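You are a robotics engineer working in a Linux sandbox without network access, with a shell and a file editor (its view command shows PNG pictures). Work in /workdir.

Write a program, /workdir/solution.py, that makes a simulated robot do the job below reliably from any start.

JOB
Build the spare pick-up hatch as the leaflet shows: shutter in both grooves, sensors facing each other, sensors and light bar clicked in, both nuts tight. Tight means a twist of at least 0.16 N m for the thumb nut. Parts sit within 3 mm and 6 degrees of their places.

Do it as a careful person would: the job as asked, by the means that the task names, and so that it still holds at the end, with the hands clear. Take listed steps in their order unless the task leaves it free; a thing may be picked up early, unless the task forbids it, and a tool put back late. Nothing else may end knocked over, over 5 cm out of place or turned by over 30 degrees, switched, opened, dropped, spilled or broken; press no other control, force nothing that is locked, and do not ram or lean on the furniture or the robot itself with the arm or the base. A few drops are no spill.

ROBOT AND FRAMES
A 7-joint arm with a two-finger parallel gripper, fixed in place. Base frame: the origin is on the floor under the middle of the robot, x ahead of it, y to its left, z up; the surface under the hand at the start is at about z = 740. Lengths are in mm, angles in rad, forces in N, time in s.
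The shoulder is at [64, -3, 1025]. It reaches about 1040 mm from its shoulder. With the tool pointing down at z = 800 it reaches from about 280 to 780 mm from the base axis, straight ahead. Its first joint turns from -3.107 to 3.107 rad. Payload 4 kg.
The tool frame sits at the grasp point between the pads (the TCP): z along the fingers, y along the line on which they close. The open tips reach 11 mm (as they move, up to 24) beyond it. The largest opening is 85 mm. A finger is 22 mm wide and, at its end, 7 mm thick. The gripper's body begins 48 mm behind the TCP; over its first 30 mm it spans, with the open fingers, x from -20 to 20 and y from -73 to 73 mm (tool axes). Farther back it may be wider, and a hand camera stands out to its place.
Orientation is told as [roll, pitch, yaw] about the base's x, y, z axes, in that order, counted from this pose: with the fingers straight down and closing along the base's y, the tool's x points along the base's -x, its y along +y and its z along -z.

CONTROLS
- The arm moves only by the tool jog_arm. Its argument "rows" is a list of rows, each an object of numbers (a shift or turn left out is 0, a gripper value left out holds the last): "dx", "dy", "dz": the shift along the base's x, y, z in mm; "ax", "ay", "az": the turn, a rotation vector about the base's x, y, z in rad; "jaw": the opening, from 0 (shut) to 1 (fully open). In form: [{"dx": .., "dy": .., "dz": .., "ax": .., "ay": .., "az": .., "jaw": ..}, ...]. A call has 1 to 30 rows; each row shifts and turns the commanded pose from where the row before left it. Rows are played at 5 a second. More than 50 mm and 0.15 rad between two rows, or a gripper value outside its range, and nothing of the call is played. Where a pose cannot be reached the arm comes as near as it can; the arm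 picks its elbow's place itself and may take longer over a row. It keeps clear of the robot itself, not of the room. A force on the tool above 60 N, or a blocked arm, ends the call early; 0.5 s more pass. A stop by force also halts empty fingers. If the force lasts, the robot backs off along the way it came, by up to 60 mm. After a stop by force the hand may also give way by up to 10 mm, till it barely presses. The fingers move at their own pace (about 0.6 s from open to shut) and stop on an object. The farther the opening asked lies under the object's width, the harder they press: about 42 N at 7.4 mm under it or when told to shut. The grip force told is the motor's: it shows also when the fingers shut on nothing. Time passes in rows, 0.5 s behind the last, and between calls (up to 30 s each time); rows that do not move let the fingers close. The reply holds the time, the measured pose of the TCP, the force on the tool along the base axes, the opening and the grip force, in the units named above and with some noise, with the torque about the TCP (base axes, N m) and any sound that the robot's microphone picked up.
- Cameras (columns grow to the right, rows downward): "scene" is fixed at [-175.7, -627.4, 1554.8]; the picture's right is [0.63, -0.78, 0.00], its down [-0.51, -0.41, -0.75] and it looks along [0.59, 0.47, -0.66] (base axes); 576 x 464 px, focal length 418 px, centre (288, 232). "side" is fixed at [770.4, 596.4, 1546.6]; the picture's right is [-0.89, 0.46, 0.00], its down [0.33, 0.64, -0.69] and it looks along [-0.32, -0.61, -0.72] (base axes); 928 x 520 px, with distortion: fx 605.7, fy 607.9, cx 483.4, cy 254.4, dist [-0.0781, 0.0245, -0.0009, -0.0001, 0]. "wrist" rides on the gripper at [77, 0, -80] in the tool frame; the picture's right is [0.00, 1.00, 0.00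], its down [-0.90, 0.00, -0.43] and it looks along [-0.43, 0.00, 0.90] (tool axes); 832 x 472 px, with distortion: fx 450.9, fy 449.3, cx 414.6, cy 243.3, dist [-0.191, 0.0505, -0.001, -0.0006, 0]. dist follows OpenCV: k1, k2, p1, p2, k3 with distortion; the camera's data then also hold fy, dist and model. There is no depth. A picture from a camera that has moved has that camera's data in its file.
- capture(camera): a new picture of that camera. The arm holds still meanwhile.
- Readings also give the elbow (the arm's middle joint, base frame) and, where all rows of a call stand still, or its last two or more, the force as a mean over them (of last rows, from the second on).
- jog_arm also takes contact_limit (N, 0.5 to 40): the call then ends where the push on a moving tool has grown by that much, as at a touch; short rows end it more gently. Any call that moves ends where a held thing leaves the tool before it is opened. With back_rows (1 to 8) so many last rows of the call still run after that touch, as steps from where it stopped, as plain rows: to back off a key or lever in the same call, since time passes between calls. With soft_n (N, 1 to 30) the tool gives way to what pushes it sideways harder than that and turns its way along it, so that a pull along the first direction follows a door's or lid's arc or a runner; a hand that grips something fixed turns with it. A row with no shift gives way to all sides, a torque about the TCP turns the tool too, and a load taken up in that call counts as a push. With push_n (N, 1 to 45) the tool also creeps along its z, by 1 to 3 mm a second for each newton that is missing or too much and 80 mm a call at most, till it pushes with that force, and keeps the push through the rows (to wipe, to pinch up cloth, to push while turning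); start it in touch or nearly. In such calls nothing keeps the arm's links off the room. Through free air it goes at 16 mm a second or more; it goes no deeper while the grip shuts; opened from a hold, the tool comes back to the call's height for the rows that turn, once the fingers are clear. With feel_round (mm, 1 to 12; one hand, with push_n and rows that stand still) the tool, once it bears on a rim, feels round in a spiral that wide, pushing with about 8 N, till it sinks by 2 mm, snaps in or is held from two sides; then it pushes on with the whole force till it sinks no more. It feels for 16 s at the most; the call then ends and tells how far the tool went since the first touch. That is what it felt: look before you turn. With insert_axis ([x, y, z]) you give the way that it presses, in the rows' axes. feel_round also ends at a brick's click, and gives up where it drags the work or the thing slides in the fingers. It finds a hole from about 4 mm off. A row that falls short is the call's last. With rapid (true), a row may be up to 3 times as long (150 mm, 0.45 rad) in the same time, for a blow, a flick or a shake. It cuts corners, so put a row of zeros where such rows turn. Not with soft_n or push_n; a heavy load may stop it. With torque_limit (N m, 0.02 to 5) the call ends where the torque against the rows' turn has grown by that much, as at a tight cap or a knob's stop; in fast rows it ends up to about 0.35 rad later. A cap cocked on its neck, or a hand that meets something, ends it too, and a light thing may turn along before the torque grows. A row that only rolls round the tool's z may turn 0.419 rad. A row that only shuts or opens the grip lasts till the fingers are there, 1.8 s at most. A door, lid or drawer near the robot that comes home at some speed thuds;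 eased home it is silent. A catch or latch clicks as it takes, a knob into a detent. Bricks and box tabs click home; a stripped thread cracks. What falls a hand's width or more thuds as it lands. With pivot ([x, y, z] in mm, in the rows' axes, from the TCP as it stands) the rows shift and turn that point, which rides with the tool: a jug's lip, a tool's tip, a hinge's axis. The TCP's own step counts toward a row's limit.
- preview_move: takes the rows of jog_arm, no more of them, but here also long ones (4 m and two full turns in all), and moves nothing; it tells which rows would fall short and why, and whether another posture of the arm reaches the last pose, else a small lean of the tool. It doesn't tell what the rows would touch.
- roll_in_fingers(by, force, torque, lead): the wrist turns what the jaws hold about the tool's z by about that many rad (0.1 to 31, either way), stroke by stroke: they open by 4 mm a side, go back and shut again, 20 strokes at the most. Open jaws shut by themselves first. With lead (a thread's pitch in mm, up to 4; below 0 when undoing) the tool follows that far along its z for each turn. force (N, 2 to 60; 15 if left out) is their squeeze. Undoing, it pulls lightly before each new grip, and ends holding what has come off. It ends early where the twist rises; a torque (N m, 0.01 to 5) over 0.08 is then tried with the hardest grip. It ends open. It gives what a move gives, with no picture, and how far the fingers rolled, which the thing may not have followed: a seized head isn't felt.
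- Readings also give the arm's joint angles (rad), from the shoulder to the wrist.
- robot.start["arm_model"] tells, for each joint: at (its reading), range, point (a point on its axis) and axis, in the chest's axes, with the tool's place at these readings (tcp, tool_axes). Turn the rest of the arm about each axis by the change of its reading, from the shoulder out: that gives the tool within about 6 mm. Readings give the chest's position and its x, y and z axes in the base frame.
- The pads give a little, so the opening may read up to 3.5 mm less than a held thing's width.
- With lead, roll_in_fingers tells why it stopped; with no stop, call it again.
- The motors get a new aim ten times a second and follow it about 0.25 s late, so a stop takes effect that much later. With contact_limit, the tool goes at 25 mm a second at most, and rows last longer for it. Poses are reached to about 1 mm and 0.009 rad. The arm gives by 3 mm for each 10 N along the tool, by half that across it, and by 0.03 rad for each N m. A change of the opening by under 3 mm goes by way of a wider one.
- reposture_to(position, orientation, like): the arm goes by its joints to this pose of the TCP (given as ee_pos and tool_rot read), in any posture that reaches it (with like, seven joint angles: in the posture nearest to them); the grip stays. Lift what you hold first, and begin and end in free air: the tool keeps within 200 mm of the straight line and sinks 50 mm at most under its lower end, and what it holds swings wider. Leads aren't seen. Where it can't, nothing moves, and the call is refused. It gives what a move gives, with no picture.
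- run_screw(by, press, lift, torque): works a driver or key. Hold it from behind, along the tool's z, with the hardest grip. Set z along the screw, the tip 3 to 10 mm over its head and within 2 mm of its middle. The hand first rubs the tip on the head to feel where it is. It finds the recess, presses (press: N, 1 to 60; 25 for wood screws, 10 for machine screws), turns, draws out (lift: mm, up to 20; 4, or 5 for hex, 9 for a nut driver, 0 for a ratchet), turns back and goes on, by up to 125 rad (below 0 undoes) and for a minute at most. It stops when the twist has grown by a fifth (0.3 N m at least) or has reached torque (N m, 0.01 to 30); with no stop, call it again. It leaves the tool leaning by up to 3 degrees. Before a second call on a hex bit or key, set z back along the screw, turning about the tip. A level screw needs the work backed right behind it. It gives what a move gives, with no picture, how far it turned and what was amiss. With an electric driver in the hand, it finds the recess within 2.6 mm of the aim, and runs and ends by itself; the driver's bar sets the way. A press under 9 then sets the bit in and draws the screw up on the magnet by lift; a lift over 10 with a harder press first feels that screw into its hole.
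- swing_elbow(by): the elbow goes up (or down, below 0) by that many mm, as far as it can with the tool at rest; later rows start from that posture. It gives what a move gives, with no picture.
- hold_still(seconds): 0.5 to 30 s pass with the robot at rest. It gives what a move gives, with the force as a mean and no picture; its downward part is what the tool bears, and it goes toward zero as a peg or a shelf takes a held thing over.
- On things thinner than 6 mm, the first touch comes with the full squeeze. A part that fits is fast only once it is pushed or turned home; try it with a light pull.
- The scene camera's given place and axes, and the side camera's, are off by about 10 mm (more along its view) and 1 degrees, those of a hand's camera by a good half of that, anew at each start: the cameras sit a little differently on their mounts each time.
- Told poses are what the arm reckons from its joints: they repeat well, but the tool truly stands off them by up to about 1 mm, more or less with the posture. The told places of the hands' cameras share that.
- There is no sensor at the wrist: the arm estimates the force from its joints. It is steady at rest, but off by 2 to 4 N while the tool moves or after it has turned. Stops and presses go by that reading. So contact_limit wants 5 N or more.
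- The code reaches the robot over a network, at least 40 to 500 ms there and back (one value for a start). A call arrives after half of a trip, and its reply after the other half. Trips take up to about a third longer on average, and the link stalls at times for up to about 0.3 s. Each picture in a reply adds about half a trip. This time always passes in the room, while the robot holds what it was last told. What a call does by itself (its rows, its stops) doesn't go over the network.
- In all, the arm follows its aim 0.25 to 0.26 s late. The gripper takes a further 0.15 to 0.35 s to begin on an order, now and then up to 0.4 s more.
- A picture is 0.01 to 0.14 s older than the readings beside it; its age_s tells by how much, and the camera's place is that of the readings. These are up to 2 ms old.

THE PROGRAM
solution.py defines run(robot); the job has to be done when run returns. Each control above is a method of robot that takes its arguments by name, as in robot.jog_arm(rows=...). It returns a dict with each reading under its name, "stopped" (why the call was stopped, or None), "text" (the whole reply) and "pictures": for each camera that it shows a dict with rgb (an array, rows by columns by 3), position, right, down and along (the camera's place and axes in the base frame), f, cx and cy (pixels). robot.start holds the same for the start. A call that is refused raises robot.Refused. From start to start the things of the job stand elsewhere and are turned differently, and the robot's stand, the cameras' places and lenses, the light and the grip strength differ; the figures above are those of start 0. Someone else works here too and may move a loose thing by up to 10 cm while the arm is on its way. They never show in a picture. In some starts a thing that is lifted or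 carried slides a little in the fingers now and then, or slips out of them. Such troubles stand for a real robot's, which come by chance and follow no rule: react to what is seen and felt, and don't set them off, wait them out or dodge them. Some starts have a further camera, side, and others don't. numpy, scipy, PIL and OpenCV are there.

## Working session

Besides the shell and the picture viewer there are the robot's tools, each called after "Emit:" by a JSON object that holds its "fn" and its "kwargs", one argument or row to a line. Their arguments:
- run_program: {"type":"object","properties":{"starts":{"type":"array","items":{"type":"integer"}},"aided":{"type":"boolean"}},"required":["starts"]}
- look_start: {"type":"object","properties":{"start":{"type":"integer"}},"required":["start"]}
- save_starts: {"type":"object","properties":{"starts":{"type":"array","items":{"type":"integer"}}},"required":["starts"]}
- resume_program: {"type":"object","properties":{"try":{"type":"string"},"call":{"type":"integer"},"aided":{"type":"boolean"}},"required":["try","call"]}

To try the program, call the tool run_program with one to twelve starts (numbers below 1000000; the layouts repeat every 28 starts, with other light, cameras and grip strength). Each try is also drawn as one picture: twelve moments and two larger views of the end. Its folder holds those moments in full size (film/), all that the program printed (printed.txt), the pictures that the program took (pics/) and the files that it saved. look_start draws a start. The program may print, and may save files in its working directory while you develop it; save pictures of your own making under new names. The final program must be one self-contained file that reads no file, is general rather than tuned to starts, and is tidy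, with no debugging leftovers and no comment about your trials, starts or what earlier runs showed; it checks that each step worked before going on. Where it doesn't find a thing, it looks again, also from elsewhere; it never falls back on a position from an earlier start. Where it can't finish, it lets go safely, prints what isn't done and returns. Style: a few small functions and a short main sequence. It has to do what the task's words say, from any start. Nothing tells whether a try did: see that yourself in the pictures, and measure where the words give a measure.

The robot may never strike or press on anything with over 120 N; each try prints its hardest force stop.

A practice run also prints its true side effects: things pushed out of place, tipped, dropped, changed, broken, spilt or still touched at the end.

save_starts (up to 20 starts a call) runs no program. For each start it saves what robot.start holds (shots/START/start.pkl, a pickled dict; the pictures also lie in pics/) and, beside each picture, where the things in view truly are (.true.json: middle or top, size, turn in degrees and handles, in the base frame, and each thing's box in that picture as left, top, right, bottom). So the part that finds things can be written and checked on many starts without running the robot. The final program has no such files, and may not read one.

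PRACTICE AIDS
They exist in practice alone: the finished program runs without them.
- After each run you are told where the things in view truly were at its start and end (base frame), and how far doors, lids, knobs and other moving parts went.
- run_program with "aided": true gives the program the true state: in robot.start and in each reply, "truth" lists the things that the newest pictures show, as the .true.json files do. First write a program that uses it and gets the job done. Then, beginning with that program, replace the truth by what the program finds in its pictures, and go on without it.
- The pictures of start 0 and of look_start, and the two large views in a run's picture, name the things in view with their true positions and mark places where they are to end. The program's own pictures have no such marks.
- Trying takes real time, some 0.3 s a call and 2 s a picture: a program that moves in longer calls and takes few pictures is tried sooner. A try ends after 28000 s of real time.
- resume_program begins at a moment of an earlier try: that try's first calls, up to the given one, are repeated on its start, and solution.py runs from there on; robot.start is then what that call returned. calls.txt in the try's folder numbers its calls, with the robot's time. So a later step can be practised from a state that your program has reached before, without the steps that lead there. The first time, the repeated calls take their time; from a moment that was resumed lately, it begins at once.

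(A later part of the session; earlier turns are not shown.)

```bash
cd /workdir && cat src/c_vision.py src/d_search.py
```

```text
# ---------------------------------------------------------------- pictures

MOUNT = pose((77, 0, -80), (0, -0.4445, 0)) @ flat(yaw=PI / 2)


def told_camera(picture):
    axes = Rotation.from_matrix(np.c_[picture['right'], picture['down'], picture['along']])
    return pose(picture['position'], axes.as_rotvec())


def start_picture(robot, camera):
    return robot.start['pictures'].get(camera) or robot.capture(camera=camera)['pictures'][camera]


def told_mount(robot):
    """The wrist camera's told place on the tool. It varies along the view, by as much as the told heights show."""
    camera = told_camera(start_picture(robot, 'wrist'))
    rise = (camera @ inv(MOUNT))[2, 3] - robot.start['ee_pos'][2]
    return MOUNT @ flat(z=rise / camera[2, 2])


class View:
    """A wrist picture with the tool's pose and the fingers' gap at that moment.

    The camera's place on the tool is kept as it is told and as it is measured (mount).
    """
    told = mount = MOUNT

    def __init__(self, picture, gap):
        self.tool, self.gap = told_camera(picture) @ inv(View.told), gap
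        self.focal = np.array([picture['f'], picture.get('fy', picture['f'])])
        self.centre = np.array([picture['cx'], picture['cy']])
        self.dist = np.array(picture.get('dist', np.zeros(5)), float)
        self.image = cv2.GaussianBlur(np.float32(picture['rgb']), (0, 0), 0.6)
        self.grain = float(np.median(norm(self.image[:, 2:] - self.image[:, :-2], axis=2))) + 0.5

    @property
    def camera(self):
        return self.tool @ View.mount

    def lens(self, points):
        """Pixels of points that are given in the camera's axes."""
        depth = np.maximum(points[..., 2], 1.0)
        x, y = points[..., 0] / depth, points[..., 1] / depth
        k1, k2, p1, p2, k3 = self.dist
        r = x * x + y * y
        gain = 1 + r * (k1 + r * (k2 + r * k3))
        bent = np.stack([x * gain + 2 * p1 * x * y + p2 * (r + 2 * x * x),
                         y * gain + 2 * p2 * x * y + p1 * (r + 2 * y * y)], axis=-1)
        return np.clip(bent * self.focal + self.centre, -9999, 9999)

    def pixels(self, points):
        return self.lens(apply(inv(self.camera), points))

    def rays(self, pixels):
        """Directions through the pixels, in the base's axes."""
        plain = cv2.undistortPoints(((pixels - self.centre) / self.focal)[:, None], np.eye(3), self.dist)[:, 0]
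        return np.c_[plain, np.ones(len(plain))] @ self.camera[:3, :3].T

    def shows(self, pixels, margin=5):
        size = np.array(self.image.shape[1::-1])
        return ((pixels > margin) & (pixels < size - 1 - margin)).all(axis=-1)

    def sample(self, pixels):
        pixels = np.float32(pixels)
        return cv2.remap(self.image, pixels[..., 0], pixels[..., 1], cv2.INTER_LINEAR, borderMode=cv2.BORDER_REPLICATE)

    def trace(self, at, edges):
        """Pixels and pixel normals of the edges of a thing at the given pose."""
        to_camera = inv(self.camera) @ at
        pixels = self.lens(apply(to_camera, edges[:, :3]))
        along = self.lens(apply(to_camera, edges[:, :3] + 0.1 * edges[:, 3:])) - pixels
        return pixels, along[:, ::-1] * (1, -1) / (norm(along, axis=1, keepdims=True) + 1e-9)

    def unhidden(self, at, points, others):
        """Which points of a thing lie in the picture, behind neither the fingers nor other things."""
        points = apply(at, points)
        free = self.shows(self.pixels(points))
        screens = [(other.pose, other.shape.boxes[other.shape.clear:]) for other in others]
        for frame, boxes in [(self.tool, finger_boxes(self.gap, 0.7)), *screens]:
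            back = inv(frame)
            free[free] = ~hidden(apply(back, points[free]), apply(back, self.camera[:3, 3]), boxes)
        return free

    def clear_edges(self, thing, others, aloft=False, single=True):
        """The thing's edges that are in sight, not end-on and, if single, have no second edge close beside them."""
        shape, eye = thing.shape, apply(inv(thing.pose), self.camera[:3, 3])
        outline = shape.outline(eye)
        edges = np.vstack([outline, shape.creases])
        height = edges[:, :3] @ thing.pose[2, :3]
        usable = (np.arange(len(edges)) < len(outline)) & (aloft | (height > height.min() + 1))
        seen = self.unhidden(thing.pose, edges[:, :3], others) & ~hidden(edges[:, :3], eye, shape.cover)
        seen &= norm(np.cross(edges[:, 3:], edges[:, :3] - eye), axis=1) > 0.17 * norm(edges[:, :3] - eye, axis=1)
        edges, usable = edges[seen], usable[seen]
        pixels, normals = self.trace(thing.pose, edges)
        i, j = cKDTree(pixels.reshape(-1, 2)).query_pairs(7, output_type='ndarray').T
        apart = np.abs(((pixels[i] - pixels[j]) * normals[i]).sum(axis=1))
        twins = (np.abs((normals[i] * normals[j]).sum(axis=1)) > 0.97) & (apart > 1.0) & (apart < 3.0) & single
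        usable[i[twins]] = usable[j[twins]] = False
        return edges[usable]

    def steps(self, pixels, normals, reach):
        """The step in colour at every half pixel within reach along the normals, in units of the grain."""
        ticks = np.arange(-reach - 0.5, reach + 0.6, 0.5)
        across = pixels[:, None] + ticks[:, None] * normals[:, None]
        along = (normals[:, ::-1] * (1, -1))[:, None]
        profile = np.mean([self.sample(across + k * along) for k in (-2, -1, 0, 1, 2)], axis=0)
        return norm(profile[:, 2:] - profile[:, :-2], axis=2) / self.grain

    def nearest_edges(self, pixels, normals, reach):
        """Offset along the normal to the best step in colour near each pixel, and trust in it."""
        if not len(pixels):
            return np.zeros(0), np.zeros(0)
        slope, ticks = self.steps(pixels, normals, reach + 0.5), np.arange(-reach, reach + 0.1, 0.5)
        left, middle, right = slope[:, :-2], slope[:, 1:-1], slope[:, 2:]
        merit = np.sqrt(middle) * np.exp(-0.5 * (ticks / reach) ** 2) * ((middle >= left) & (middle >= right))
        best = np.arange(len(pixels)), merit.argmax(axis=1)
        shift = (left - right)[best] / np.minimum((left + right - 2 * middle)[best], -1e-6)
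        trust = np.clip(middle[best] - 0.7, 0, 1) * (merit[best] > 0)
        return ticks[best[1]] + 0.25 * np.clip(shift, -1, 1), trust

    def sharp_edges(self):
        """Pixels and normals of the sharp edges in the whole picture."""
        soft = cv2.GaussianBlur(self.image, (0, 0), 0.8) * 4 / self.grain
        gx, gy = cv2.Sobel(soft, -1, 1, 0), cv2.Sobel(soft, -1, 0, 1)
        rows, columns = np.nonzero(cv2.Canny(np.int16(gx), np.int16(gy), 16, 32, L2gradient=True))
        angles = np.arctan2(*(cv2.blur(a.sum(axis=2), (5, 5))[rows, columns] for a in (2 * gx * gy, gx * gx - gy * gy))) / 2
        thinned = np.nonzero((rows + columns) % 3 == 0)[0][:30000]
        pixels, normals = np.c_[columns, rows][thinned], np.c_[np.cos(angles), np.sin(angles)][thinned]
        pixels = pixels + self.nearest_edges(pixels, normals, 1)[0][:, None] * normals
        slope = self.steps(pixels, normals, 3)
        flanks = np.sort([slope[:, :6].min(axis=1), slope[:, 7:].min(axis=1)], axis=0)
        sharp = (slope[:, 6] > 1.7) & (flanks < np.outer((0.5, 0.7), slope[:, 6])).all(axis=0)
        return pixels[sharp], normals[sharp]


class Match:
    """Edges of a model paired with the edges that one view shows near them."""

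    def __init__(self, view, at, edges, reach):
        self.view, self.points, self.lengthwise = view, edges[:, :3], np.abs(edges[:, 3]) > 0.7
        pixels, self.normals = view.trace(at, edges)
        offset, self.trust = view.nearest_edges(pixels, self.normals, reach)
        self.found, self.scale = pixels + offset[:, None] * self.normals, max(0.5, reach / 4)

    def misses(self, local):
        return ((self.view.lens(local) - self.found) * self.normals).sum(axis=1)

    def equations(self, at):
        """Weighted misses, with their slopes by the thing's and by the camera's six freedoms."""
        to_camera = inv(self.view.camera) @ at
        local = apply(to_camera, self.points)
        miss = self.misses(local)
        slope = np.stack([(self.misses(local + 0.01 * axis) - miss) / 0.01 for axis in np.eye(3)], axis=1)
        own = slope @ to_camera[:3, :3]
        weight = 0.5 * np.sqrt(self.trust / (1 + (miss / self.scale) ** 2))[:, None]
        return (weight[:, 0] * miss, weight * np.c_[own, np.cross(self.points, own)],
                -weight * np.c_[slope, np.cross(local, slope)])

    def hits(self, at):
        miss = self.misses(apply(inv(self.view.camera) @ at, self.points))
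        return self.trust * (np.abs(miss) < 1.2)


def balanced(lengthwise):
    """Weights that give a long thing's few cross edges their say."""
    weights = np.where(lengthwise, lengthwise.sum(), (~lengthwise).sum()) ** -0.6
    return weights / max(weights.sum(), 1e-9)


def least_step(misses, slopes, gone, spread):
    """Gauss-Newton step under a prior with the given spread, of which `gone` is used up."""
    stiff = 1 / np.maximum(spread, 1e-7) ** 2
    return -np.linalg.solve(slopes.T @ slopes + np.diag(stiff), slopes.T @ misses + stiff * gone)


def fit(thing, views, spread, others=(), reaches=(6, 4, 2, 2), pivot=None):
    """Moves the thing onto its edges in the views; returns the share of its edges that were met.

    The spread tells how far it may be off: in its footing's frame or, if it is held aloft, in the pivot's.
    """
    gone, frame = np.zeros(6), thing.footing if pivot is None else pivot
    for reach in reaches:
        at = thing.pose @ frame
        matches = [Match(v, at, carried(inv(frame), v.clear_edges(thing, others, pivot is not None)), reach) for v in views]
        for _ in range(3):
            misses, slopes, _ = map(np.concatenate, zip(*(m.equations(at) for m in matches)))
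            step = least_step(misses, slopes, gone, np.array(spread))
            at, gone = at @ pose(step[:3], step[3:]), gone + step
        thing.pose = at @ inv(frame)
    hits = np.concatenate([m.hits(at) for m in matches])
    weights = balanced(np.concatenate([m.lengthwise for m in matches]))
    return hits @ weights * min(1, len(hits) / 25)


def scan(thing, view, spans, others, pivot=None):
    """Tries all shifts and turns within the spans, and moves the thing to where the most edges are met."""
    frame = thing.footing if pivot is None else pivot
    at, edges = thing.pose @ frame, carried(inv(frame), view.clear_edges(thing, others, pivot is not None, False))
    if len(edges) < 10 or not np.any(spans):
        return
    edges, ways = edges[::len(edges) // 250 + 1], np.diag(spans)[np.nonzero(spans)]
    pixels, normals = view.trace(at, edges)
    moves = np.array([((view.trace(at @ pose(way[:3] / 50, way[3:] / 50), edges)[0] - pixels) * normals).sum(axis=1) * 50
                      for way in ways], np.float32)
    counts = np.clip(np.percentile(np.abs(moves), 90, axis=1) / 1.2, 2, 22).astype(int)
    shares = np.float32(list(product(*(np.linspace(-1, 1, 2 * count + 1) for count in counts))))
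    reach = np.ceil(np.abs(moves).sum(axis=0).max())
    slope = view.steps(pixels, normals, reach + 3)
    sharp = np.maximum(slope[:, 6:-6] - (slope[:, :-12] + slope[:, 12:]) / 2, 0)
    met = np.float32(sharp / (sharp + 1.5))[np.arange(len(edges)), np.int32(2 * (shares @ moves + reach) + 0.5)]
    step = shares[np.argmax(met @ balanced(np.abs(edges[:, 3]) > 0.7) - 0.04 * norm(shares, axis=1) ** 0.5)] @ ways
    thing.pose = at @ pose(step[:3], step[3:]) @ inv(frame)


def as_seen(thing, view, others):
    """The thing's shape, marked with the sharp edges that the view shows on it."""
    pixels, normals = view.sharp_edges()
    eye, axes = apply(inv(thing.pose), view.camera[:3, 3]), thing.pose[:3, :3]
    rays = view.rays(pixels) @ axes
    along = view.rays(pixels + normals[:, ::-1] * (1, -1)) @ axes - rays
    depth = first_hit(eye, rays, thing.shape.boxes + [[-0.4], [0.4]])
    edges = np.c_[eye + rays * depth[:, None], along / norm(along, axis=1, keepdims=True)][np.isfinite(depth)]
    return Shape(rough=thing.shape.boxes, marks=[edges[view.unhidden(thing.pose, edges[:, :3], others)]])


def track(gripped, hold, view, others, pinch):
    """A part's pose in the hand: as last seen, unless a slide or a swivel since the grip fits clearly better."""
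    slide, swivel = np.array([[0, 0, 9, 0, 0, 0], [2, 0, 9, 0, 0.12, 0]])
    bite, guesses = 2 * apply(inv(pinch), gripped.shape.skin)[:, 2].max(), []
    far = [(0.22, gripped.pose @ pose(-drop * pinch[:3, 2]), swivel) for drop in np.arange(14, bite, 12)]
    for doubt, start, spans in [(0, hold, 0 * slide), (0.1, gripped.pose, slide), (0.2, gripped.pose, swivel), *far]:
        seen = Thing(gripped.shape, view.tool @ start)
        scan(seen, view, spans, others, pinch)
        support = fit(seen, [view], spans / 9 + (0.1, 0.1, 0.3, 0.001, 0.002, 0.001), others, (2, 2), pinch)
        guesses.append((support - doubt, inv(view.tool) @ seen.pose))
    return max(guesses, key=lambda guess: guess[0])[1]


def match_pads(views):
    """First guess of the camera's mount, from where the open pads lie in the mean of the pictures."""
    edges, view = pad_edges(), views[0]
    grey = cv2.GaussianBlur(np.mean([view.image for view in views], axis=(0, 3)), (0, 0), 1.5)
    slope = np.dstack([cv2.Sobel(grey, -1, 1, 0), cv2.Sobel(grey, -1, 0, 1)])
    normals, weights = view.trace(view.tool, edges)[1], balanced(np.abs(edges[:, 5]) > 0.7)
    shifts, found = np.mgrid[-14:14.1:0.7, -14:14.1:0.7, :1].reshape(3, -1).T, []
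    for depth, roll in product(np.arange(-22, 22.5, 1.3), (-0.02, 0, 0.02)):
        mount = MOUNT @ flat(0, 0, depth, roll)
        at = np.float32(view.lens(apply(inv(mount), edges[:, :3]) - shifts[:, None]))
        across = (cv2.remap(slope, at[..., 0], at[..., 1], cv2.INTER_LINEAR) * normals).sum(axis=2)
        score = np.sqrt(np.abs(across)) @ weights / (view.shows(at, 0) @ weights + 0.3)
        found.append((score.max(), mount @ pose(shifts[score.argmax()])))
    return max(found, key=lambda guess: guess[0])[1]


def calibrate(views, sill=None, reaches=(5, 3, 2, 2)):
    """Fits the camera's mount to the open pads and, if given, to the sill as seen from all views."""
    count = 12 + 6 * len(views)
    spread = np.r_[[6] * 3, [0.01] * 3, [10, 10, 5, 0.002, 0.002, 0.1], ([0.4] * 3 + [0.001] * 3) * len(views)]
    gone = np.zeros(count)
    for reach in reaches:
        shown = views[0].shows(views[0].trace(views[0].tool, pad_edges())[0])
        pads = [Match(v, v.tool, pad_edges()[shown], reach) for v in views]
        sills = [Match(v, sill.pose, v.clear_edges(sill, ()), reach) for v in views if sill]
        for _ in range(3):
            misses, slopes = [], []
            for match in pads:
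                miss, _, by_camera = match.equations(match.view.tool)
                misses.append(miss)
                slopes.append(np.pad(by_camera, ((0, 0), (0, count - 6))))
            for i, match in enumerate(sills):
                own = slice(12 + 6 * i, 18 + 6 * i)
                miss, by_sill, by_camera = match.equations(sill.pose @ pose(*np.split(gone[own], 2)))
                misses.append(0.6 * miss)
                slopes.append(0.6 * np.pad(np.c_[by_camera, by_sill], ((0, 0), (0, count - 12))))
                slopes[-1][:, own] = 0.6 * by_sill
            step = least_step(np.concatenate(misses), np.vstack(slopes), gone, spread)
            View.mount, gone = View.mount @ pose(step[:3], step[3:6]), gone + step
            if sill:
                sill.pose = sill.pose @ pose(step[6:9], step[9:12])


# ---------------------------------------------------------------- search

CELL = 1.5
ON_TABLE = np.array([5, 5, 0.3, 0.001, 0.001, 0.1])
IN_CLIPS = np.array([3, 2, 0.5, 0.02, 0.002, 0.02])
ANYHOW = np.array([5, 5, 4, 0.06, 0.06, 0.1])


def open_mask(view, known):
    """A picture that is 0 on the fingers and along the edges of the known things, and 1 elsewhere."""
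    mask = np.ones(view.image.shape[:2], np.float32)
    for low, high in hand_shape(round(view.gap)).boxes[:8]:
        corners = view.pixels(apply(view.tool, list(product(*zip(low - 2, high + 2)))))
        cv2.fillConvexPoly(mask, cv2.convexHull(np.int32(corners)), 0)
    for thing in known:
        eye = apply(inv(thing.pose), view.camera[:3, 3])
        points = np.vstack([thing.shape.outline(eye), thing.shape.creases])[:, :3]
        for pixel in view.pixels(apply(thing.pose, points[~hidden(points, eye, thing.shape.cover)])):
            cv2.circle(mask, np.int32(np.round(pixel)), 2, 0, -1)
    return mask


class Survey:
    """Views of a patch of the table, searched for things by the level edges on their tops."""

    def __init__(self, views, table, low, high, known=()):
        self.views, self.table, self.low, self.fields = views, table, np.array(low), {}
        self.size, self.masks = np.int32(np.ceil((high - self.low) / CELL / 8)), [open_mask(view, known) for view in views]

    def field(self, height):
        """The edges' directions (as doubled angles) on a level plane, as a mean over the views."""
        if height not in self.fields:
            x, y = np.meshgrid(*(self.low[i] + CELL * (8 * np.arange(self.size[i]) + 3.5) for i in (0, 1)))
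            total, count = 0, 0
            for view, mask in zip(self.views, self.masks):
                pixels = np.float32(view.pixels(np.dstack([x, y, 0 * x + self.table + height])))
                pixels = cv2.resize(pixels, None, fx=8, fy=8)
                seen = cv2.erode(cv2.remap(mask, pixels, None, cv2.INTER_NEAREST), None)[..., None]
                image = cv2.remap(np.log(view.image + 10), pixels, None, cv2.INTER_LINEAR)
                gx, gy = cv2.Sobel(image, -1, 1, 0), cv2.Sobel(image, -1, 0, 1)
                xx, yy, xy = (cv2.transform(a * b, np.ones((1, 3))) for a, b in ((gx, gx), (gy, gy), (gx, gy)))
                total = total + np.dstack([yy - xx, -2 * xy]) * (seen / (xx + yy + 0.25)[..., None])
                count = count + seen
            self.fields[height] = total / (count + 0.3)
        return self.fields[height]

    def peaks(self, shape, rest, count=80):
        """The poses at which the shape, lying in the rest pose, fits the edges best, with their scores."""
        layers = top_layers(shape, rest)
        if not layers:
            return []
        spots = np.vstack(list(layers.values()))[:, :2]
        radius = norm(spots, axis=1).max()
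        period = PI if cKDTree(spots).query(-spots)[0].max() < 2 else 2 * PI
        shrink = 1 if radius < 60 else 2
        cell, fields = CELL * shrink, {}
        for height in layers:
            small = cv2.resize(self.field(height), None, fx=1 / shrink, fy=1 / shrink, interpolation=cv2.INTER_AREA)
            fields[height] = cv2.GaussianBlur(small, (0, 0), 0.6)
        best, best_yaw = -1, 0
        for yaw in np.arange(0, period, min(0.17, 1.8 * cell / radius)):
            score = sum(cv2.matchTemplate(*padded(fields[height], edges, yaw, cell), cv2.TM_CCORR)
                        for height, edges in layers.items())
            best, best_yaw = np.maximum(score, best), np.where(score > best, yaw, best_yaw)
        rows, columns = np.nonzero(best == cv2.dilate(best, np.ones((7, 7))))
        order = np.argsort(-best[rows, columns])[:count]
        corner = self.low + (cell - CELL) / 2
        return [(best[r, c], flat(*(corner + cell * np.array([c, r])), self.table, best_yaw[r, c]) @ rest)
                for r, c in zip(rows[order], columns[order])]

    def support(self, thing, spread, known):
        """Fits the thing to the views that show it; returns the share of its edges that were met."""
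        views = [view for view in self.views if view.shows(view.pixels(thing.skin)).any()]
        support = fit(thing, views, spread, known, (5, 3, 2)) if views else 0
        return support if support and tint_agrees(thing, views) else 0

    def matches(self, sample, rest, known, askew=False):
        """(merit, thing) for each place at which such a thing seems to lie that the known things do not account for."""
        on_board = sample.kind.foot and rest[2, 2] > 0.5 and not askew
        rivals = [other for other in known if not (on_board and other.kind is HOLDER)]
        guesses = ((score, Thing(sample.shape, at, sample.kind, askew)) for score, at in self.peaks(sample.shape, rest))
        for score, thing in islice((guess for guess in guesses if has_place(guess[1], rivals)), 8):
            support = self.support(thing, ANYHOW if askew else ON_TABLE, known)
            if support > sample.kind.sure and (not askew or self.is_borne(thing, known, 9 if support > 0.85 else 3.5)):
                yield score * support ** 2 * (1 if thing.upright else 0.8) * (0.8 if askew else 1), thing

    def is_borne(self, thing, known, depth):
        """Whether it rests on other things, without sinking into the table or over that depth into them."""
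        return thing.lowest > self.table - 2.5 and -depth < min(distance(thing, other) for other in known) < 2.5

    def find(self, sample, known, fallen=False):
        """The best match for the sample, or None. A fallen thing may lie on any face, and on other things."""
        faces = sample.shape.faces[:-1] if sample.kind.flips else sample.shape.faces
        rests = [(faces[0], sample.kind.foot, False)]
        for face, height in product(faces if fallen else (), (0, 8, 15)):
            _, width, tall = sample.shape.size(face)
            if (tall < 2 * width or not height) and not (face is faces[0] and height == sample.kind.foot):
                rests.append((face, height, height > 0))
        matches = [match for face, height, askew in rests
                   for match in self.matches(sample, flat(z=height) @ inv(face), known, askew)]
        merit, thing = max(matches, key=lambda match: match[0], default=(0, None))
        return thing if merit > 0.1 else None

    def confirm(self, sample, poses, known):
        """The sample at the first of these poses at which the views show it, and not its known fellow; or None."""
        fellows = [other for other in known if other.kind is sample.kind]
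        guesses = (Thing(sample.shape, at, sample.kind) for at in poses)
        return next((thing for thing in guesses
                     if self.support(thing, leeway(thing), known) > 0.72 and has_place(thing, fellows)), None)


def leeway(thing):
    return ANYHOW if thing.askew else IN_CLIPS if thing.kind is SHUTTER else ON_TABLE


def has_place(thing, others):
    """Whether it could lie about there: off the robot, not deep in another thing and, if askew, on top of one.

    It may have pushed a loose part a little aside.
    """
    depth, middle = 9 if thing.askew else 3, apply(thing.pose, [(thing.shape.low + thing.shape.high) / 2])
    is_buried = any(depth_outside(apply(inv(other.pose), middle), other.shape.boxes)[0] < 6 - depth for other in others)
    if is_buried or norm(middle[0, :2]) < 220:
        return False
    gaps = [distance(thing, other, 8) + 5 * bool(other.kind.seats) for other in others]
    return -depth <= min(gaps, default=8) < (8 if thing.askew else np.inf)


def tint_agrees(thing, views):
    """Whether the top has the colour that such a thing should have."""
    if not thing.kind.tint:
        return True
    channel, wanted = thing.kind.tint
    sides = (-0.65, 0.65) if thing.upright or thing.shape is SENSOR else [0]
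    spots = np.array(list(product((-0.8, -0.4, 0.4, 0.8), sides, [0.9]))) * thing.shape.high
    colours = []
    for view in views:
        pixels, eye = view.pixels(apply(thing.pose, spots)), apply(inv(thing.pose), view.camera[:3, 3])
        colours += list(view.sample(pixels[None])[0, view.shows(pixels) & ~hidden(spots, eye, thing.shape.boxes[:-1])])
    shares = [colour[channel] / ((colour.sum() - colour[channel]) / 2 + 10) for colour in colours]
    return not shares or (np.median(shares) > 1.27) == wanted


def top_layers(shape, rest):
    """Level edges that are seen from above, by height: x, y, direction and weight in each row."""
    edges = shape.edges[~hidden(shape.edges[:, :3], apply(inv(rest), (0, 0, 1e6)), shape.cover)]
    points, along = apply(rest, edges[:, :3]), edges[:, 3:] @ rest[:3, :3].T
    level = (np.abs(along[:, 2]) < 0.1) & (points[:, 2] > apply(rest, shape.skin)[:, 2].min() + 1)
    heights = np.where(level, np.round(points[:, 2] / 3) * 3, -1)
    levels, counts = np.unique(heights[level], return_counts=True)
    levels = levels[counts > 0.08 * counts.sum()]
    used = np.isin(heights, levels)
    rows = np.c_[points[used, :2], np.arctan2(along[used, 1], along[used, 0]), balanced(np.abs(along[used, 0]) > 0.7)]
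    return {height: rows[heights[used] == height] for height in levels}


def padded(field, edges, yaw, cell):
    """The field with a rim, and the template of the edges turned by yaw."""
    spots = np.int32(np.round(edges[:, :2] @ flat(yaw=yaw)[:2, :2].T / cell))
    x, y = np.abs(spots).max(axis=0)
    template = np.zeros((2 * y + 1, 2 * x + 1, 2), np.float32)
    doubled = 2 * (edges[:, 2] + yaw)
    np.add.at(template, (spots[:, 1] + y, spots[:, 0] + x), edges[:, 3:] * np.c_[np.cos(doubled), np.sin(doubled)])
    return cv2.copyMakeBorder(field, y, y, x, x, cv2.BORDER_CONSTANT), template
```

```bash
cd /workdir && cat src/e_arm.py src/f_plan.py; cat mk.sh x_log.py
```

```text
# ---------------------------------------------------------------- arm

SHOULDER = np.array([60.0, 0.0, 1025.0])
UPPER_ARM, FOREARM, HAND = 420.8, 314.4, 309.5
NEAREST, FARTHEST = 255.0, 727.0
DOWN = np.diag([-1.0, 1.0, -1.0, 1.0])
OUTWARD = flat(yaw=PI) @ DOWN
UP = np.array([0.0, 0.0, 1.0])


def wrist_state(tool):
    """The wrist's distance from the shoulder, its bend and its twist, with the elbow up."""
    axis, to_wrist = tool[:3, 2], tool[:3, 3] - HAND * tool[:3, 2] - SHOULDER
    span = norm(to_wrist)
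    ahead = to_wrist / span
    above = (UP - ahead * ahead[2]) / norm(UP - ahead * ahead[2])
    droop = np.arccos(np.clip((FOREARM ** 2 + span ** 2 - UPPER_ARM ** 2) / (2 * FOREARM * span), -1, 1))
    forearm = ahead * np.cos(droop) - above * np.sin(droop)
    level = forearm - axis * (forearm @ axis)
    return span, np.arccos(forearm @ axis), np.arctan2(level @ tool[:3, 1], level @ tool[:3, 0])


def in_reach(tool, twist_limit=2.8):
    span, bend, twist = wrist_state(tool)
    return NEAREST <= span <= FARTHEST and 0.15 < bend <= 1.98 and abs(twist) <= twist_limit


def leaned_into_reach(tool):
    """The pose, with the tool leaning about the TCP by as little as the arm's reach asks for."""
    for _ in range(150):
        span, bend, _ = wrist_state(tool)
        if NEAREST <= span <= FARTHEST and bend <= 1.98:
            break
        axis = np.cross(tool[:3, 2], tool[:3, 3] - SHOULDER)
        tool = turned(tool, axis / norm(axis) * (-0.008 if span < NEAREST else 0.008))
    return tool


def to_polar(tool):
    """Radius, bearing, height, twist and lean (two values) of a tool pose, as seen from the shoulder."""
    x, y, _ = tool[:3, 3] - SHOULDER
    bearing = np.arctan2(y, x)
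    local = flat(yaw=-bearing) @ tool
    axis = np.cross(-UP, local[:3, 2])
    lean = axis * np.arccos(np.clip(-local[2, 2], -1, 1)) / (norm(axis) + 1e-12)
    upright, joint = pose(turn=-lean) @ local, wrist_state(tool)[2]
    twist = joint + wrap(np.arctan2(upright[1, 0], upright[0, 0]) - joint)
    return np.array([np.hypot(x, y), bearing, tool[2, 3], twist, lean[0], lean[1]])


def from_polar(radius, bearing, height, twist=0.0, lean_x=0.0, lean_y=0.0):
    return flat(*SHOULDER[:2], 0, bearing) @ pose((radius, 0, height), (lean_x, lean_y, 0)) @ flat(yaw=twist) @ OUTWARD


def eased(count):
    return (1 - np.cos(np.linspace(0, PI, int(count) + 1)[1:])) / 2


def straight(a, b, pace=28.0):
    """Poses along the straight line from a to b, about `pace` mm apart."""
    step = step_between(a, b)
    count = np.ceil(max(norm(step[:3]) / pace, norm(step[3:]) / 0.085, 1))
    return [turned(pose(share * step[:3]) @ a, share * step[3:]) for share in eased(count)]


def swing(a, b, bow=0):
    """Poses round the shoulder from polar place a to b, bowed inward, on which the wrist keeps off its end stop."""
    step, inward = b - a, bow * np.eye(6)[0]
    length = norm([abs(step[0]) + 2 * bow, step[1] * max(a[0], b[0]), step[2]])
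    count = np.ceil(max(length / 28, (abs(step[1] + step[3]) + norm(step[4:])) / 0.085, 1))
    return [leaned_into_reach(from_polar(*(a + share * step - np.sin(PI * share) * inward))) for share in eased(count)]


class Arm:
    """The robot, with its measured pose, its commanded pose (aim), the wrist's twist, the fingers' gap and the last view."""

    def __init__(self, robot):
        self.robot, self.offsets, self.sounds, self.view = robot, [], [], None
        self.note(robot.start, anew=True)

    def note(self, reply, anew=False):
        self.reply, self.gap, self.twist = reply, reply['finger_gap'], reply['joint angles'][6]
        self.sounds += re.findall(r'\w+', ' '.join(re.findall(r'heard:(.*)', reply['text'])))
        self.pose = pose(reply['ee_pos'], Rotation.from_euler('xyz', reply['tool_rot']).as_rotvec()) @ DOWN
        if self.offsets:
            self.pose[:3, 3] += np.median(self.offsets, axis=0)
        if anew or reply['stopped']:
            self.aim = self.pose
        return reply

    def clicked(self):
        """Whether a catch was heard to take, and not to let go again."""
        return [sound for sound in self.sounds if sound in ('snap', 'pop')][-1:] == ['snap']

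    def is_cramped(self):
        """Whether the last move fell short with a joint at its end."""
        return 'at its end' in self.reply['text']

    def look(self):
        self.view = View(self.robot.capture(camera='wrist')['pictures']['wrist'], self.gap)
        self.offsets.append(self.view.tool[:3, 3] - self.reply['ee_pos'])
        self.pose = self.view.tool
        return self.view

    def play(self, poses, **options):
        """Runs through the poses; returns why it stopped early, or None."""
        rows = []
        for goal in poses:
            step = step_between(self.aim, goal)
            count = int(np.ceil(max(norm(step[:3]) / 49, norm(step[3:]) / 0.148, 1)))
            rows += [dict(zip(('dx', 'dy', 'dz', 'ax', 'ay', 'az'), map(float, step / count)))] * count
            self.aim = goal
        for first in range(0, len(rows), 30):
            self.note(self.robot.jog_arm(rows=rows[first:first + 30], **options))
            if self.reply['stopped'] or self.is_cramped():
                break
        return self.reply['stopped']

    def glide(self, poses):
        """Moves through free air. Half of the miss at the end is made up for in the next move."""
        stopped = self.play(poses)
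        miss = step_between(self.aim, self.pose)
        if stopped or norm(miss[:3]) > 8 or norm(miss[3:]) > 0.05:
            self.aim = self.pose
            raise Failed(stopped or 'the arm did not get where it was sent')
        self.aim = turned(pose(miss[:3] / 2) @ self.aim, miss[3:] / 2)

    def move(self, goal, pace=28.0):
        self.glide(straight(self.aim, goal, pace))

    def feel_to(self, goal, force, pace=1.5):
        """Moves straight on until the goal or a touch; returns whether it touched."""
        step = step_between(self.aim, goal)
        shares = np.linspace(0, 1, int(norm(step[:3]) / pace) + 2)[1:]
        return bool(self.play([turned(pose(s * step[:3]) @ self.aim, s * step[3:]) for s in shares], contact_limit=force))

    def pull(self, shift):
        """Draws a heavy thing along, making up for how the arm gives, and then takes the strain off."""
        goal = self.pose[:2, 3] + shift[:2]
        for sink in (2, 1, 0):
            if self.play(straight(self.aim, flat(*(goal - self.pose[:2, 3]), -sink) @ self.aim, 3)):
                raise Failed(self.reply['stopped'])
        self.play(straight(self.aim, self.pose, 4))

    def feel_round(self, radius):
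        """Presses down and feels round for the hole."""
        self.note(self.robot.jog_arm(rows=[{}] * 3, push_n=9, feel_round=radius, insert_axis=[0, 0, -1]), anew=True)

    def roll(self, angle, torque):
        """Turns what the fingers hold on a thread; returns how far, and whether the torque was reached."""
        reply = self.robot.roll_in_fingers(by=angle, force=20, torque=torque, lead=float(np.sign(angle)))
        text = self.note(reply, anew=True)['text']
        return abs(float(re.search(r'fingers rolled: (\S+)', text)[1])), 'torque asked for' in text

    def open_to(self, gap):
        self.note(self.robot.jog_arm(rows=[{'jaw': float(np.clip(gap / 85, 0, 1))}, {}]))

    def unwind(self, goal):
        """Goes to the pose by the joints, into the plain elbow-up posture, if the robot finds a way."""
        _, bearing, _, twist, _, _ = to_polar(goal)
        angles = Rotation.from_matrix((goal @ DOWN)[:3, :3]).as_euler('xyz')
        with suppress(self.robot.Refused):
            self.note(self.robot.reposture_to(position=goal[:3, 3].tolist(), orientation=angles.tolist(),
                                              like=[float(bearing), 0.3, 0, 1.5, 0, 1.3, float(twist)]), anew=True)


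# ---------------------------------------------------------------- planning

WIDEST, OVERHANG, GYRATION, STROKE = 73, 80, 120, 13


class Site:
    """The ground that the things have been seen to cover. No wall stands within OVERHANG of it, or near the robot."""

    def __init__(self):
        self.spots, self.home = np.zeros((0, 2)), ring(*SHOULDER, 460)[::50, :2]
        self.area = self.air = ConvexHull(self.home).equations

    def extend(self, things):
        self.spots = np.vstack([self.spots] + [thing.skin[:, :2] for thing in things])
        self.area, self.air = (ConvexHull(spots).equations for spots in (self.spots, np.vstack([self.spots, self.home])))

    def covers(self, points):
        return (points[:, :2] @ self.area[:, :2].T + self.area[:, 2]).max(axis=1) <= 0

    def overhang(self, thing):
        return (thing.skin[:, :2] @ self.air[:, :2].T + self.air[:, 2]).max()


def room(tool, gap, things, enough=40.0):
    return min([enough] + [distance(hand_at(tool, gap), thing, enough) for thing in things])


def span_to_nuts(sill):
    return max(wrist_state(raised(sill @ seats[0] @ DOWN, 47))[0] for seats in NUTS.seats)


def dragged(at, peg, shift):
    """Where a plate comes to lie when it is drawn along the table by a peg; peg and shift are in its own frame."""
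    lever = np.cross(UP, peg) / GYRATION
    turn = lever @ shift / (1 + lever @ lever)
    return at @ flat(*(shift - turn * lever), turn / GYRATION)


class Grip:
    """A way to hold a part, as poses of the tool in the part's frame.

    It is laid out in a frame on the part's footing, along whose y the fingers close.
    The hand comes in at `approach`, which may be rolled, so that the part seems wider by `skew`.
    The pads then square the part to `tool`.
    """

    def __init__(self, shape, frame, tips, offset, pitch, roll, spare):
        _, self.width, height = shape.size(frame)
        self.opening, self.skew = min(85, self.width + spare), (height - tips) * abs(roll)
        bite = min(16, (height - tips) / 2)
        level = pose((offset, 0, 0), (0, pitch, 0)) @ OUTWARD @ flat(z=bite - tip_reach(self.width))
        tool, pinch = raised(level, tips - self.lowest(level)), flat(offset, 0, tips + bite)
        approach = pinch @ pose(turn=(roll, 0, 0)) @ inv(pinch) @ tool
        lift = max(0, 2 - self.lowest(approach))
        self.tool, self.approach, self.pinch = frame @ raised(tool, lift), frame @ raised(approach, lift), frame @ pinch

    def lowest(self, tool):
        return min(hand_at(tool, gap).lowest for gap in (self.width, self.opening))


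def building_grips(kind):
    """(cost, arguments of a Grip) for the grips with which a part can be built in: at its middle, lest it swivel.

    A pitch that lowers the camera costs more than one that raises it.
    """
    pitches = np.radians([0] if kind is NUTS else range(-40, 41, 5))
    for turn, pitch, spare in product(kind.turns, pitches, (24, 12)):
        yield 30 * abs(pitch) + 8 * pitch + (24 - spare) / 4, (flat(yaw=turn), kind.tips, 0, pitch, 0, spare)


def carrying_grips(part, face):
    """The same for the grips with which it can be set down on a face: its footing or a neighbour of that."""
    is_round = part.kind is NUTS and part.upright
    for turn, spare in product(np.arange(0, 6.2, PI / (8 if is_round else 2)), (24, 12)):
        frame = part.footing @ flat(yaw=turn)
        length, width, height = part.shape.size(frame)
        tips, (along, across, same) = max(2.5, height - 30), np.round(face[:3, 2] @ frame[:3, :3])
        if width > WIDEST or across or same < 0:
            continue
        if same:
            shares = (0, -0.12, 0.12, -0.25, 0.25, -0.35, 0.35) if length > 40 else [0]
            rolls, shallows = (0, -5, 5, -10, 10, -15, 15, -25, 25), (0, 3, 6, 12) if height > 22 else (0, 3, 6)
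            for share, pitch, roll, shallow in product(shares, range(-40, 41, 10), rolls, shallows):
                cost = abs(share) * length / 10 + abs(pitch) / 2 + 2 * abs(roll) + 3 * shallow + (24 - spare) / 4
                yield cost, (frame, tips + shallow, share * length, *np.radians((pitch, roll)), spare)
        for angle in () if same else np.radians((45, 35, 55)):
            corner = min(16, (height - tips) / 2) * np.sin(angle) + 11 * np.cos(angle)
            offset = max(2.5, length - 30) + corner - length / 2
            yield 30 * abs(angle - PI / 4) + (24 - spare) / 4, (frame, tips, along * offset, along * angle, 0, spare)


def cheapest_first(part, options):
    return ((cost, Grip(part.shape, *arguments)) for cost, arguments in sorted(options, key=lambda option: option[0]))


def next_faces(part):
    """The faces on which a part may be set down next on its way to standing upright, the best first."""
    foot, *sides, _ = part.shape.faces
    if part.upright or part.askew:
        return [part.footing]
    if any(carrying_grips(part, foot)):
        return [foot, part.footing]
    return [face for face in sides if face is not part.footing and any(carrying_grips(part, face))] + [part.footing]


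class Planner:
    """Chooses grips and places for a part among the other things on the table. After setbacks it varies its choice."""

    def __init__(self, others, table, site, setbacks=0):
        self.others, self.table, self.site = others, table, site
        self.whim, self.dice = 5 * max(setbacks - 1, 0), Random(setbacks)

    def room_at(self, tool, gap, rise=35):
        """Room round the hand at this pose and, less a growing margin, on its way up; none where it is out of reach."""
        hand, reached = hand_at(tool, gap), in_reach(tool) and in_reach(raised(tool, rise))
        if not reached or hand.lowest < self.table + 1 or self.site.overhang(hand) > OVERHANG:
            return 0
        least = 12
        for height, margin in ((0, 0), (15, 0), (40, 2), (80, 5), (130, 8), (190, 8)):
            if least > 0:
                least = room(leaned_into_reach(raised(tool, height)), gap, self.others, least + margin) - margin
        return least

    def can_put(self, grip, goal, rise):
        return self.room_at(goal @ grip.tool, grip.width + 11, rise) > 1

    def best(self, part, options, goals, rise=35):
        """The best grip with which the part can be taken and put at one of the goals, and that goal."""
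        best = np.inf, None, None
        for cost, grip in cheapest_first(part, ((cost + self.dice.uniform(0, self.whim), grip) for cost, grip in options)):
            if cost > best[0]:
                break
            take = part.pose @ grip.approach
            at_take = self.room_at(take, grip.opening)
            for goal in goals if at_take > 1.5 else ():
                twist = max(abs(wrist_state(tool)[2]) for tool in (take, goal @ grip.tool))
                total = cost + 24 / at_take - 2 + twist ** 2 / 4
                if total < best[0] and self.can_put(grip, goal, rise):
                    best = total, grip, goal
        return best[1:]

    def building(self, part, goals):
        ready = part.upright and not part.askew
        return self.best(part, building_grips(part.kind) if ready else (), goals, part.kind.entry + 12)

    def places(self, part, face):
        """Poses at which the part has room to lie on that face among the things, the handiest first."""
        points = np.mgrid[-200:900:30, -900:900:30].reshape(2, -1).T
        points = points[self.site.covers(points)]
        effort = norm(points - part.pose[:2, 3], axis=1) + 2 * np.abs(norm(points - SHOULDER[:2], axis=1) - 450)
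        for (x, y), yaw in product(points[np.argsort(effort)], EIGHTHS):
            trial = Thing(part.shape, flat(x, y, self.table, yaw) @ inv(face))
            core = 0.65 * trial.skin + 0.35 * trial.skin.mean(axis=0)
            if self.site.covers(core).all() and all(distance(trial, other, 25) >= 25 for other in self.others):
                yield trial.pose

    def onward_grips(self, part, face, goals):
        """A few grips with which the part, once it lies on that face, can be built in or turned on."""
        lying = Thing(part.shape, inv(face))
        if not lying.upright:
            return [grip for _, grip in cheapest_first(part, carrying_grips(lying, next_faces(lying)[0]))]
        grips = (grip for _, grip in cheapest_first(part, building_grips(part.kind)))
        fitting = (grip for grip in grips if any(self.can_put(grip, goal, part.kind.entry + 12) for goal in goals))
        return list(islice(fitting, 32))

    def carrying(self, part, goals):
        """A grip, and a place on the table that is a step nearer to building the part in; or None."""
        for face in next_faces(part):
            onward, count = self.onward_grips(part, face, goals), 30 if face is part.footing else 200
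            places = (place for place in islice(self.places(part, face), 1200)
                      if any(self.room_at(place @ grip.tool, grip.opening) > 3 for grip in onward))
            grip, place = self.best(part, carrying_grips(part, face), list(islice(places, count)))
            if grip:
                return grip, place
        return None

    def drag(self, span, base, *riders):
        """The first stroke of the drag that gains the most reach: a peg's pose and shift in the base's frame, and a grip."""
        pegs, options = PEGS if base.kind is BASE else PINS, []
        for peg, yaw, length in product(pegs, np.radians(range(0, 360, 15)), range(5, 61, 5)):
            at = flat(*peg, PLATE, yaw)
            end = dragged(base.pose, at[:3, 3], length * at[:3, 0])
            gone = np.abs(step_between(base.home, end))
            if norm(gone[:2]) < 43 and gone[5] < 0.42:
                options.append((4 * max(span(end), FARTHEST - 4) + norm(gone[:2]) + length / 10, at, length, end))
        for _, at, length, end in sorted(options, key=lambda option: option[0]):
            moved = [Thing(thing.shape, end @ inv(base.pose) @ thing.pose) for thing in (base, *riders)]
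            if span(end) < span(base.pose) and all(distance(moved[0], other, 8) >= 8 for other in self.others):
                before = Planner([*self.others, base, *riders], self.table, self.site)
                after = Planner(self.others + moved, self.table, self.site)
                grip = before.best(Thing(PEG.shape, base.pose @ at), building_grips(PEG), [base.pose @ at])[0]
                if grip and after.can_put(grip, base.pose @ at @ flat(length), 35):
                    return at, min(length, STROKE) * at[:3, 0], grip
        raise Failed(f'there is no way to draw the {base.kind.name} nearer')
sh cat.sh; cat sol.py x_log.py > solution.py; python -c "import ast;ast.parse(open('solution.py').read())"; python -m pyflakes sol.py 2>/dev/null; rm -f log.txt


import time as _time
np.set_printoptions(precision=2,suppress=True,linewidth=200)
_STD=('time','ee_pos','tool_rot','wrist_force','ft_torque','finger_gap','grip_force','joint angles','elbow','chest position','chest axes','truth','mean force')
class Logged:
    def __init__(s,robot,verbose=False): s.r=robot; s.n=0; s.start=robot.start; s.Refused=robot.Refused; s.verbose=verbose; s.last=[]; s.pics=0; s.t0=_time.time(); s.t=0
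    def __getattr__(s,name):
        f=getattr(s.r,name)
        def call(**kw):
            r=f(**kw); s.n+=1; s.t=r.get('time',s.t)
            if name=='capture': s.pics+=1; s.last=r.get('truth',[]); return r
            _print(s.n,name[:4],len(kw.get('rows',[])),r.get('time'),r.get('ee_pos'),'F',r.get('wrist_force'),'gap',r.get('finger_gap'),r.get('grip_force'),'J',r.get('joint angles'),file=_ALL,flush=True)
            extra=[l.split('; the commanded')[0].replace('the force on the tool changed by as much as was asked','touch') for l in r['text'].split('\n') if l.split(':')[0] not in _STD and not l.startswith('joints allow')]
            if s.verbose or (extra and not(len(extra)==1 and extra[0].endswith('touch'))):
                k={a:b for a,b in kw.items() if a not in('rows','position','orientation','like')}
                log(f'   #{s.n}',name[:4],len(kw.get('rows',[])),k if k else '',r.get('time'),r.get('ee_pos'),'F',r.get('wrist_force'),'T',r.get('ft_torque'),'gap',r.get('finger_gap'),r.get('grip_force'),*extra)
            return r
        return call
_LOG=open('log.txt','w'); _ALL=open('all.txt','w')
_print=print
def log(*a): _print(*a,file=_LOG,flush=True)
def print(*a): log('!!',*a); _print(*a)
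def show(T): return np.r_[T[:3,3],Rotation.from_matrix(T[:3,:3]).as_rotvec()*1000].round(1)
def nm(t): return t.kind.name if t.kind else 'board'
import pickle as _pk
_REC=open('fits.pkl','wb')
_TN={'beam sender':'sender','beam receiver':'receiver','shutter pane':'shutter','hatch sill':'sill','shutter pane':'shutter'}
_SEATED=[]
def _truth(self,thing,view):
    r=self.arm.robot; mid=apply(thing.pose,(thing.shape.low+thing.shape.high)/2+(1.5*(thing.shape is SENSOR),0,0))
    T=sorted([t for t in r.last if _TN.get(t['name'],t['name'])==nm(thing)],key=lambda t:norm(mid-t['centre']))[:1]
    return T,(['true-est',(view.tool[:3,:3].T@(T[0]['centre']-mid)).round(1),'tilt',T[0].get('tilt')] if T else [])
def _rec(self,thing,view,old,s,T,what):
    held=thing is self.held
    _pk.dump(dict(call=self.arm.robot.n,what=what,name=nm(thing),held=held,old=old,new=thing.pose,support=s,gap=view.gap,mount=View.mount,told=View.told,others=[(nm(t),t.pose) for t in self.others(thing)],truth=T,seated=list(_SEATED),grip=self.grip.tool if held else None,pinch=self.grip.pinch if held else None),_REC); _REC.flush()
_joined=Shape.joined
def joined(self,other,seat,at):
    _SEATED.append(([k.name for k in PARTS if k.shape is other][0],at)); log('  seated',show(at)); return _joined(self,other,seat,at)
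Shape.joined=joined
_look=Arm.look
def look(self): self.view=_look(self); return self.view
Arm.look=look
_refit=Bench.refit
def refit(self,thing,view,*a,**k):
    old=thing.pose; s=_refit(self,thing,view,*a,**k); T,tr=_truth(self,thing,view); _rec(self,thing,view,old,s,T,'refit')
    log(f'  #{self.arm.robot.n} fit',nm(thing),f'{s:.2f}',show(inv(old)@thing.pose),*tr); return s
Bench.refit=refit
_check=Bench.check_hold
def check_hold(self):
    view=out=_check(self); s=0; old=view.tool@self.gripped.pose; T,tr=_truth(self,self.held,view); _rec(self,self.held,view,old,s,T,'check'); p=self.grip.pinch
    log(f'  #{self.arm.robot.n} hold',show(inv(old@p)@self.held.pose@p)[[0,2,4]],*tr); return out
Bench.check_hold=check_hold
_memo=Bench.memorise_hold
def memorise_hold(self):
    h=self.hold; _memo(self); s=0; view=self.arm.view; old=view.tool@h; T,tr=_truth(self,self.held,view); _rec(self,self.held,view,old,s,T,'memo'); p=self.grip.pinch
    log(f'  #{self.arm.robot.n} memo',f'{s:.2f}',len(self.gripped.shape.edges),show(inv(old@p)@self.held.pose@p)[[0,2,4]],*tr); return s
Bench.memorise_hold=memorise_hold
def _traced(owner,name,before=None,after=None):
    f=owner[name] if isinstance(owner,dict) else getattr(owner,name)
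    def g(*a,**k):
        if before: before(*a,**k)
        r=f(*a,**k)
        if after: after(r,*a,**k)
        return r
    if isinstance(owner,dict): owner[name]=g
    else: setattr(owner,name,g)
def _things(b): log('things',[(nm(t),*t.pose[:2,3].round().astype(int).tolist(),round(np.degrees(np.arctan2(t.pose[1,0],t.pose[0,0])))) for t in b.things],'table',b.table,'mount',show(inv(MOUNT)@View.mount),'told',show(inv(MOUNT)@View.told))
_traced(globals(),'survey',after=lambda r,b:_things(b))
_traced(globals(),'find_again',after=lambda r,b,*a,**k:log('found again',nm(r),'call',b.arm.robot.n,show(r.pose),'up',r.footing[:3,2],'askew',r.askew,[(t['centre'],t.get('tilt'),t['foot_top_z']) for t in b.arm.robot.last if _TN.get(t['name'],t['name'])==nm(r)]))
_traced(globals(),'build_in',before=lambda b,p,*a:log('==',nm(p),show(p.pose),'call',b.arm.robot.n,'t',b.arm.robot.t))
_traced(Planner,'carrying',after=lambda r,*a:log('  fetch to',r and show(r[1])))
_traced(Planner,'drag',after=lambda r,p,sp,s,*a:log('  shift',nm(s),r[0][:3,3],r[1],'gone',step_between(s.home,s.pose),'span',sp(s.pose)))
_traced(Bench,'take',before=lambda b,p,g:log('  take w',g.width,g.opening,'tool',g.tool[:3,3].round(1),'axis',g.approach[:3,2].round(2),'wrist',np.array(wrist_state(p.pose@g.approach))))
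_traced(Bench,'lower',after=lambda r,b,seat,h,*a:log(f'  lower to {h}: {r:.1f}',show(inv(b.sill.pose@seat)@b.held.pose),'F',b.arm.reply['wrist_force']))
_run=run
def run(robot):
    robot=Logged(robot)
    try: _run(robot)
    except Exception:
        import traceback; log(traceback.format_exc()); _print(traceback.format_exc()[-300:])
    finally: log('wall',round(_time.time()-robot.t0),'sim',robot.t,'cpu',round(_time.process_time()),'calls',robot.n,'pics',robot.pics)
```

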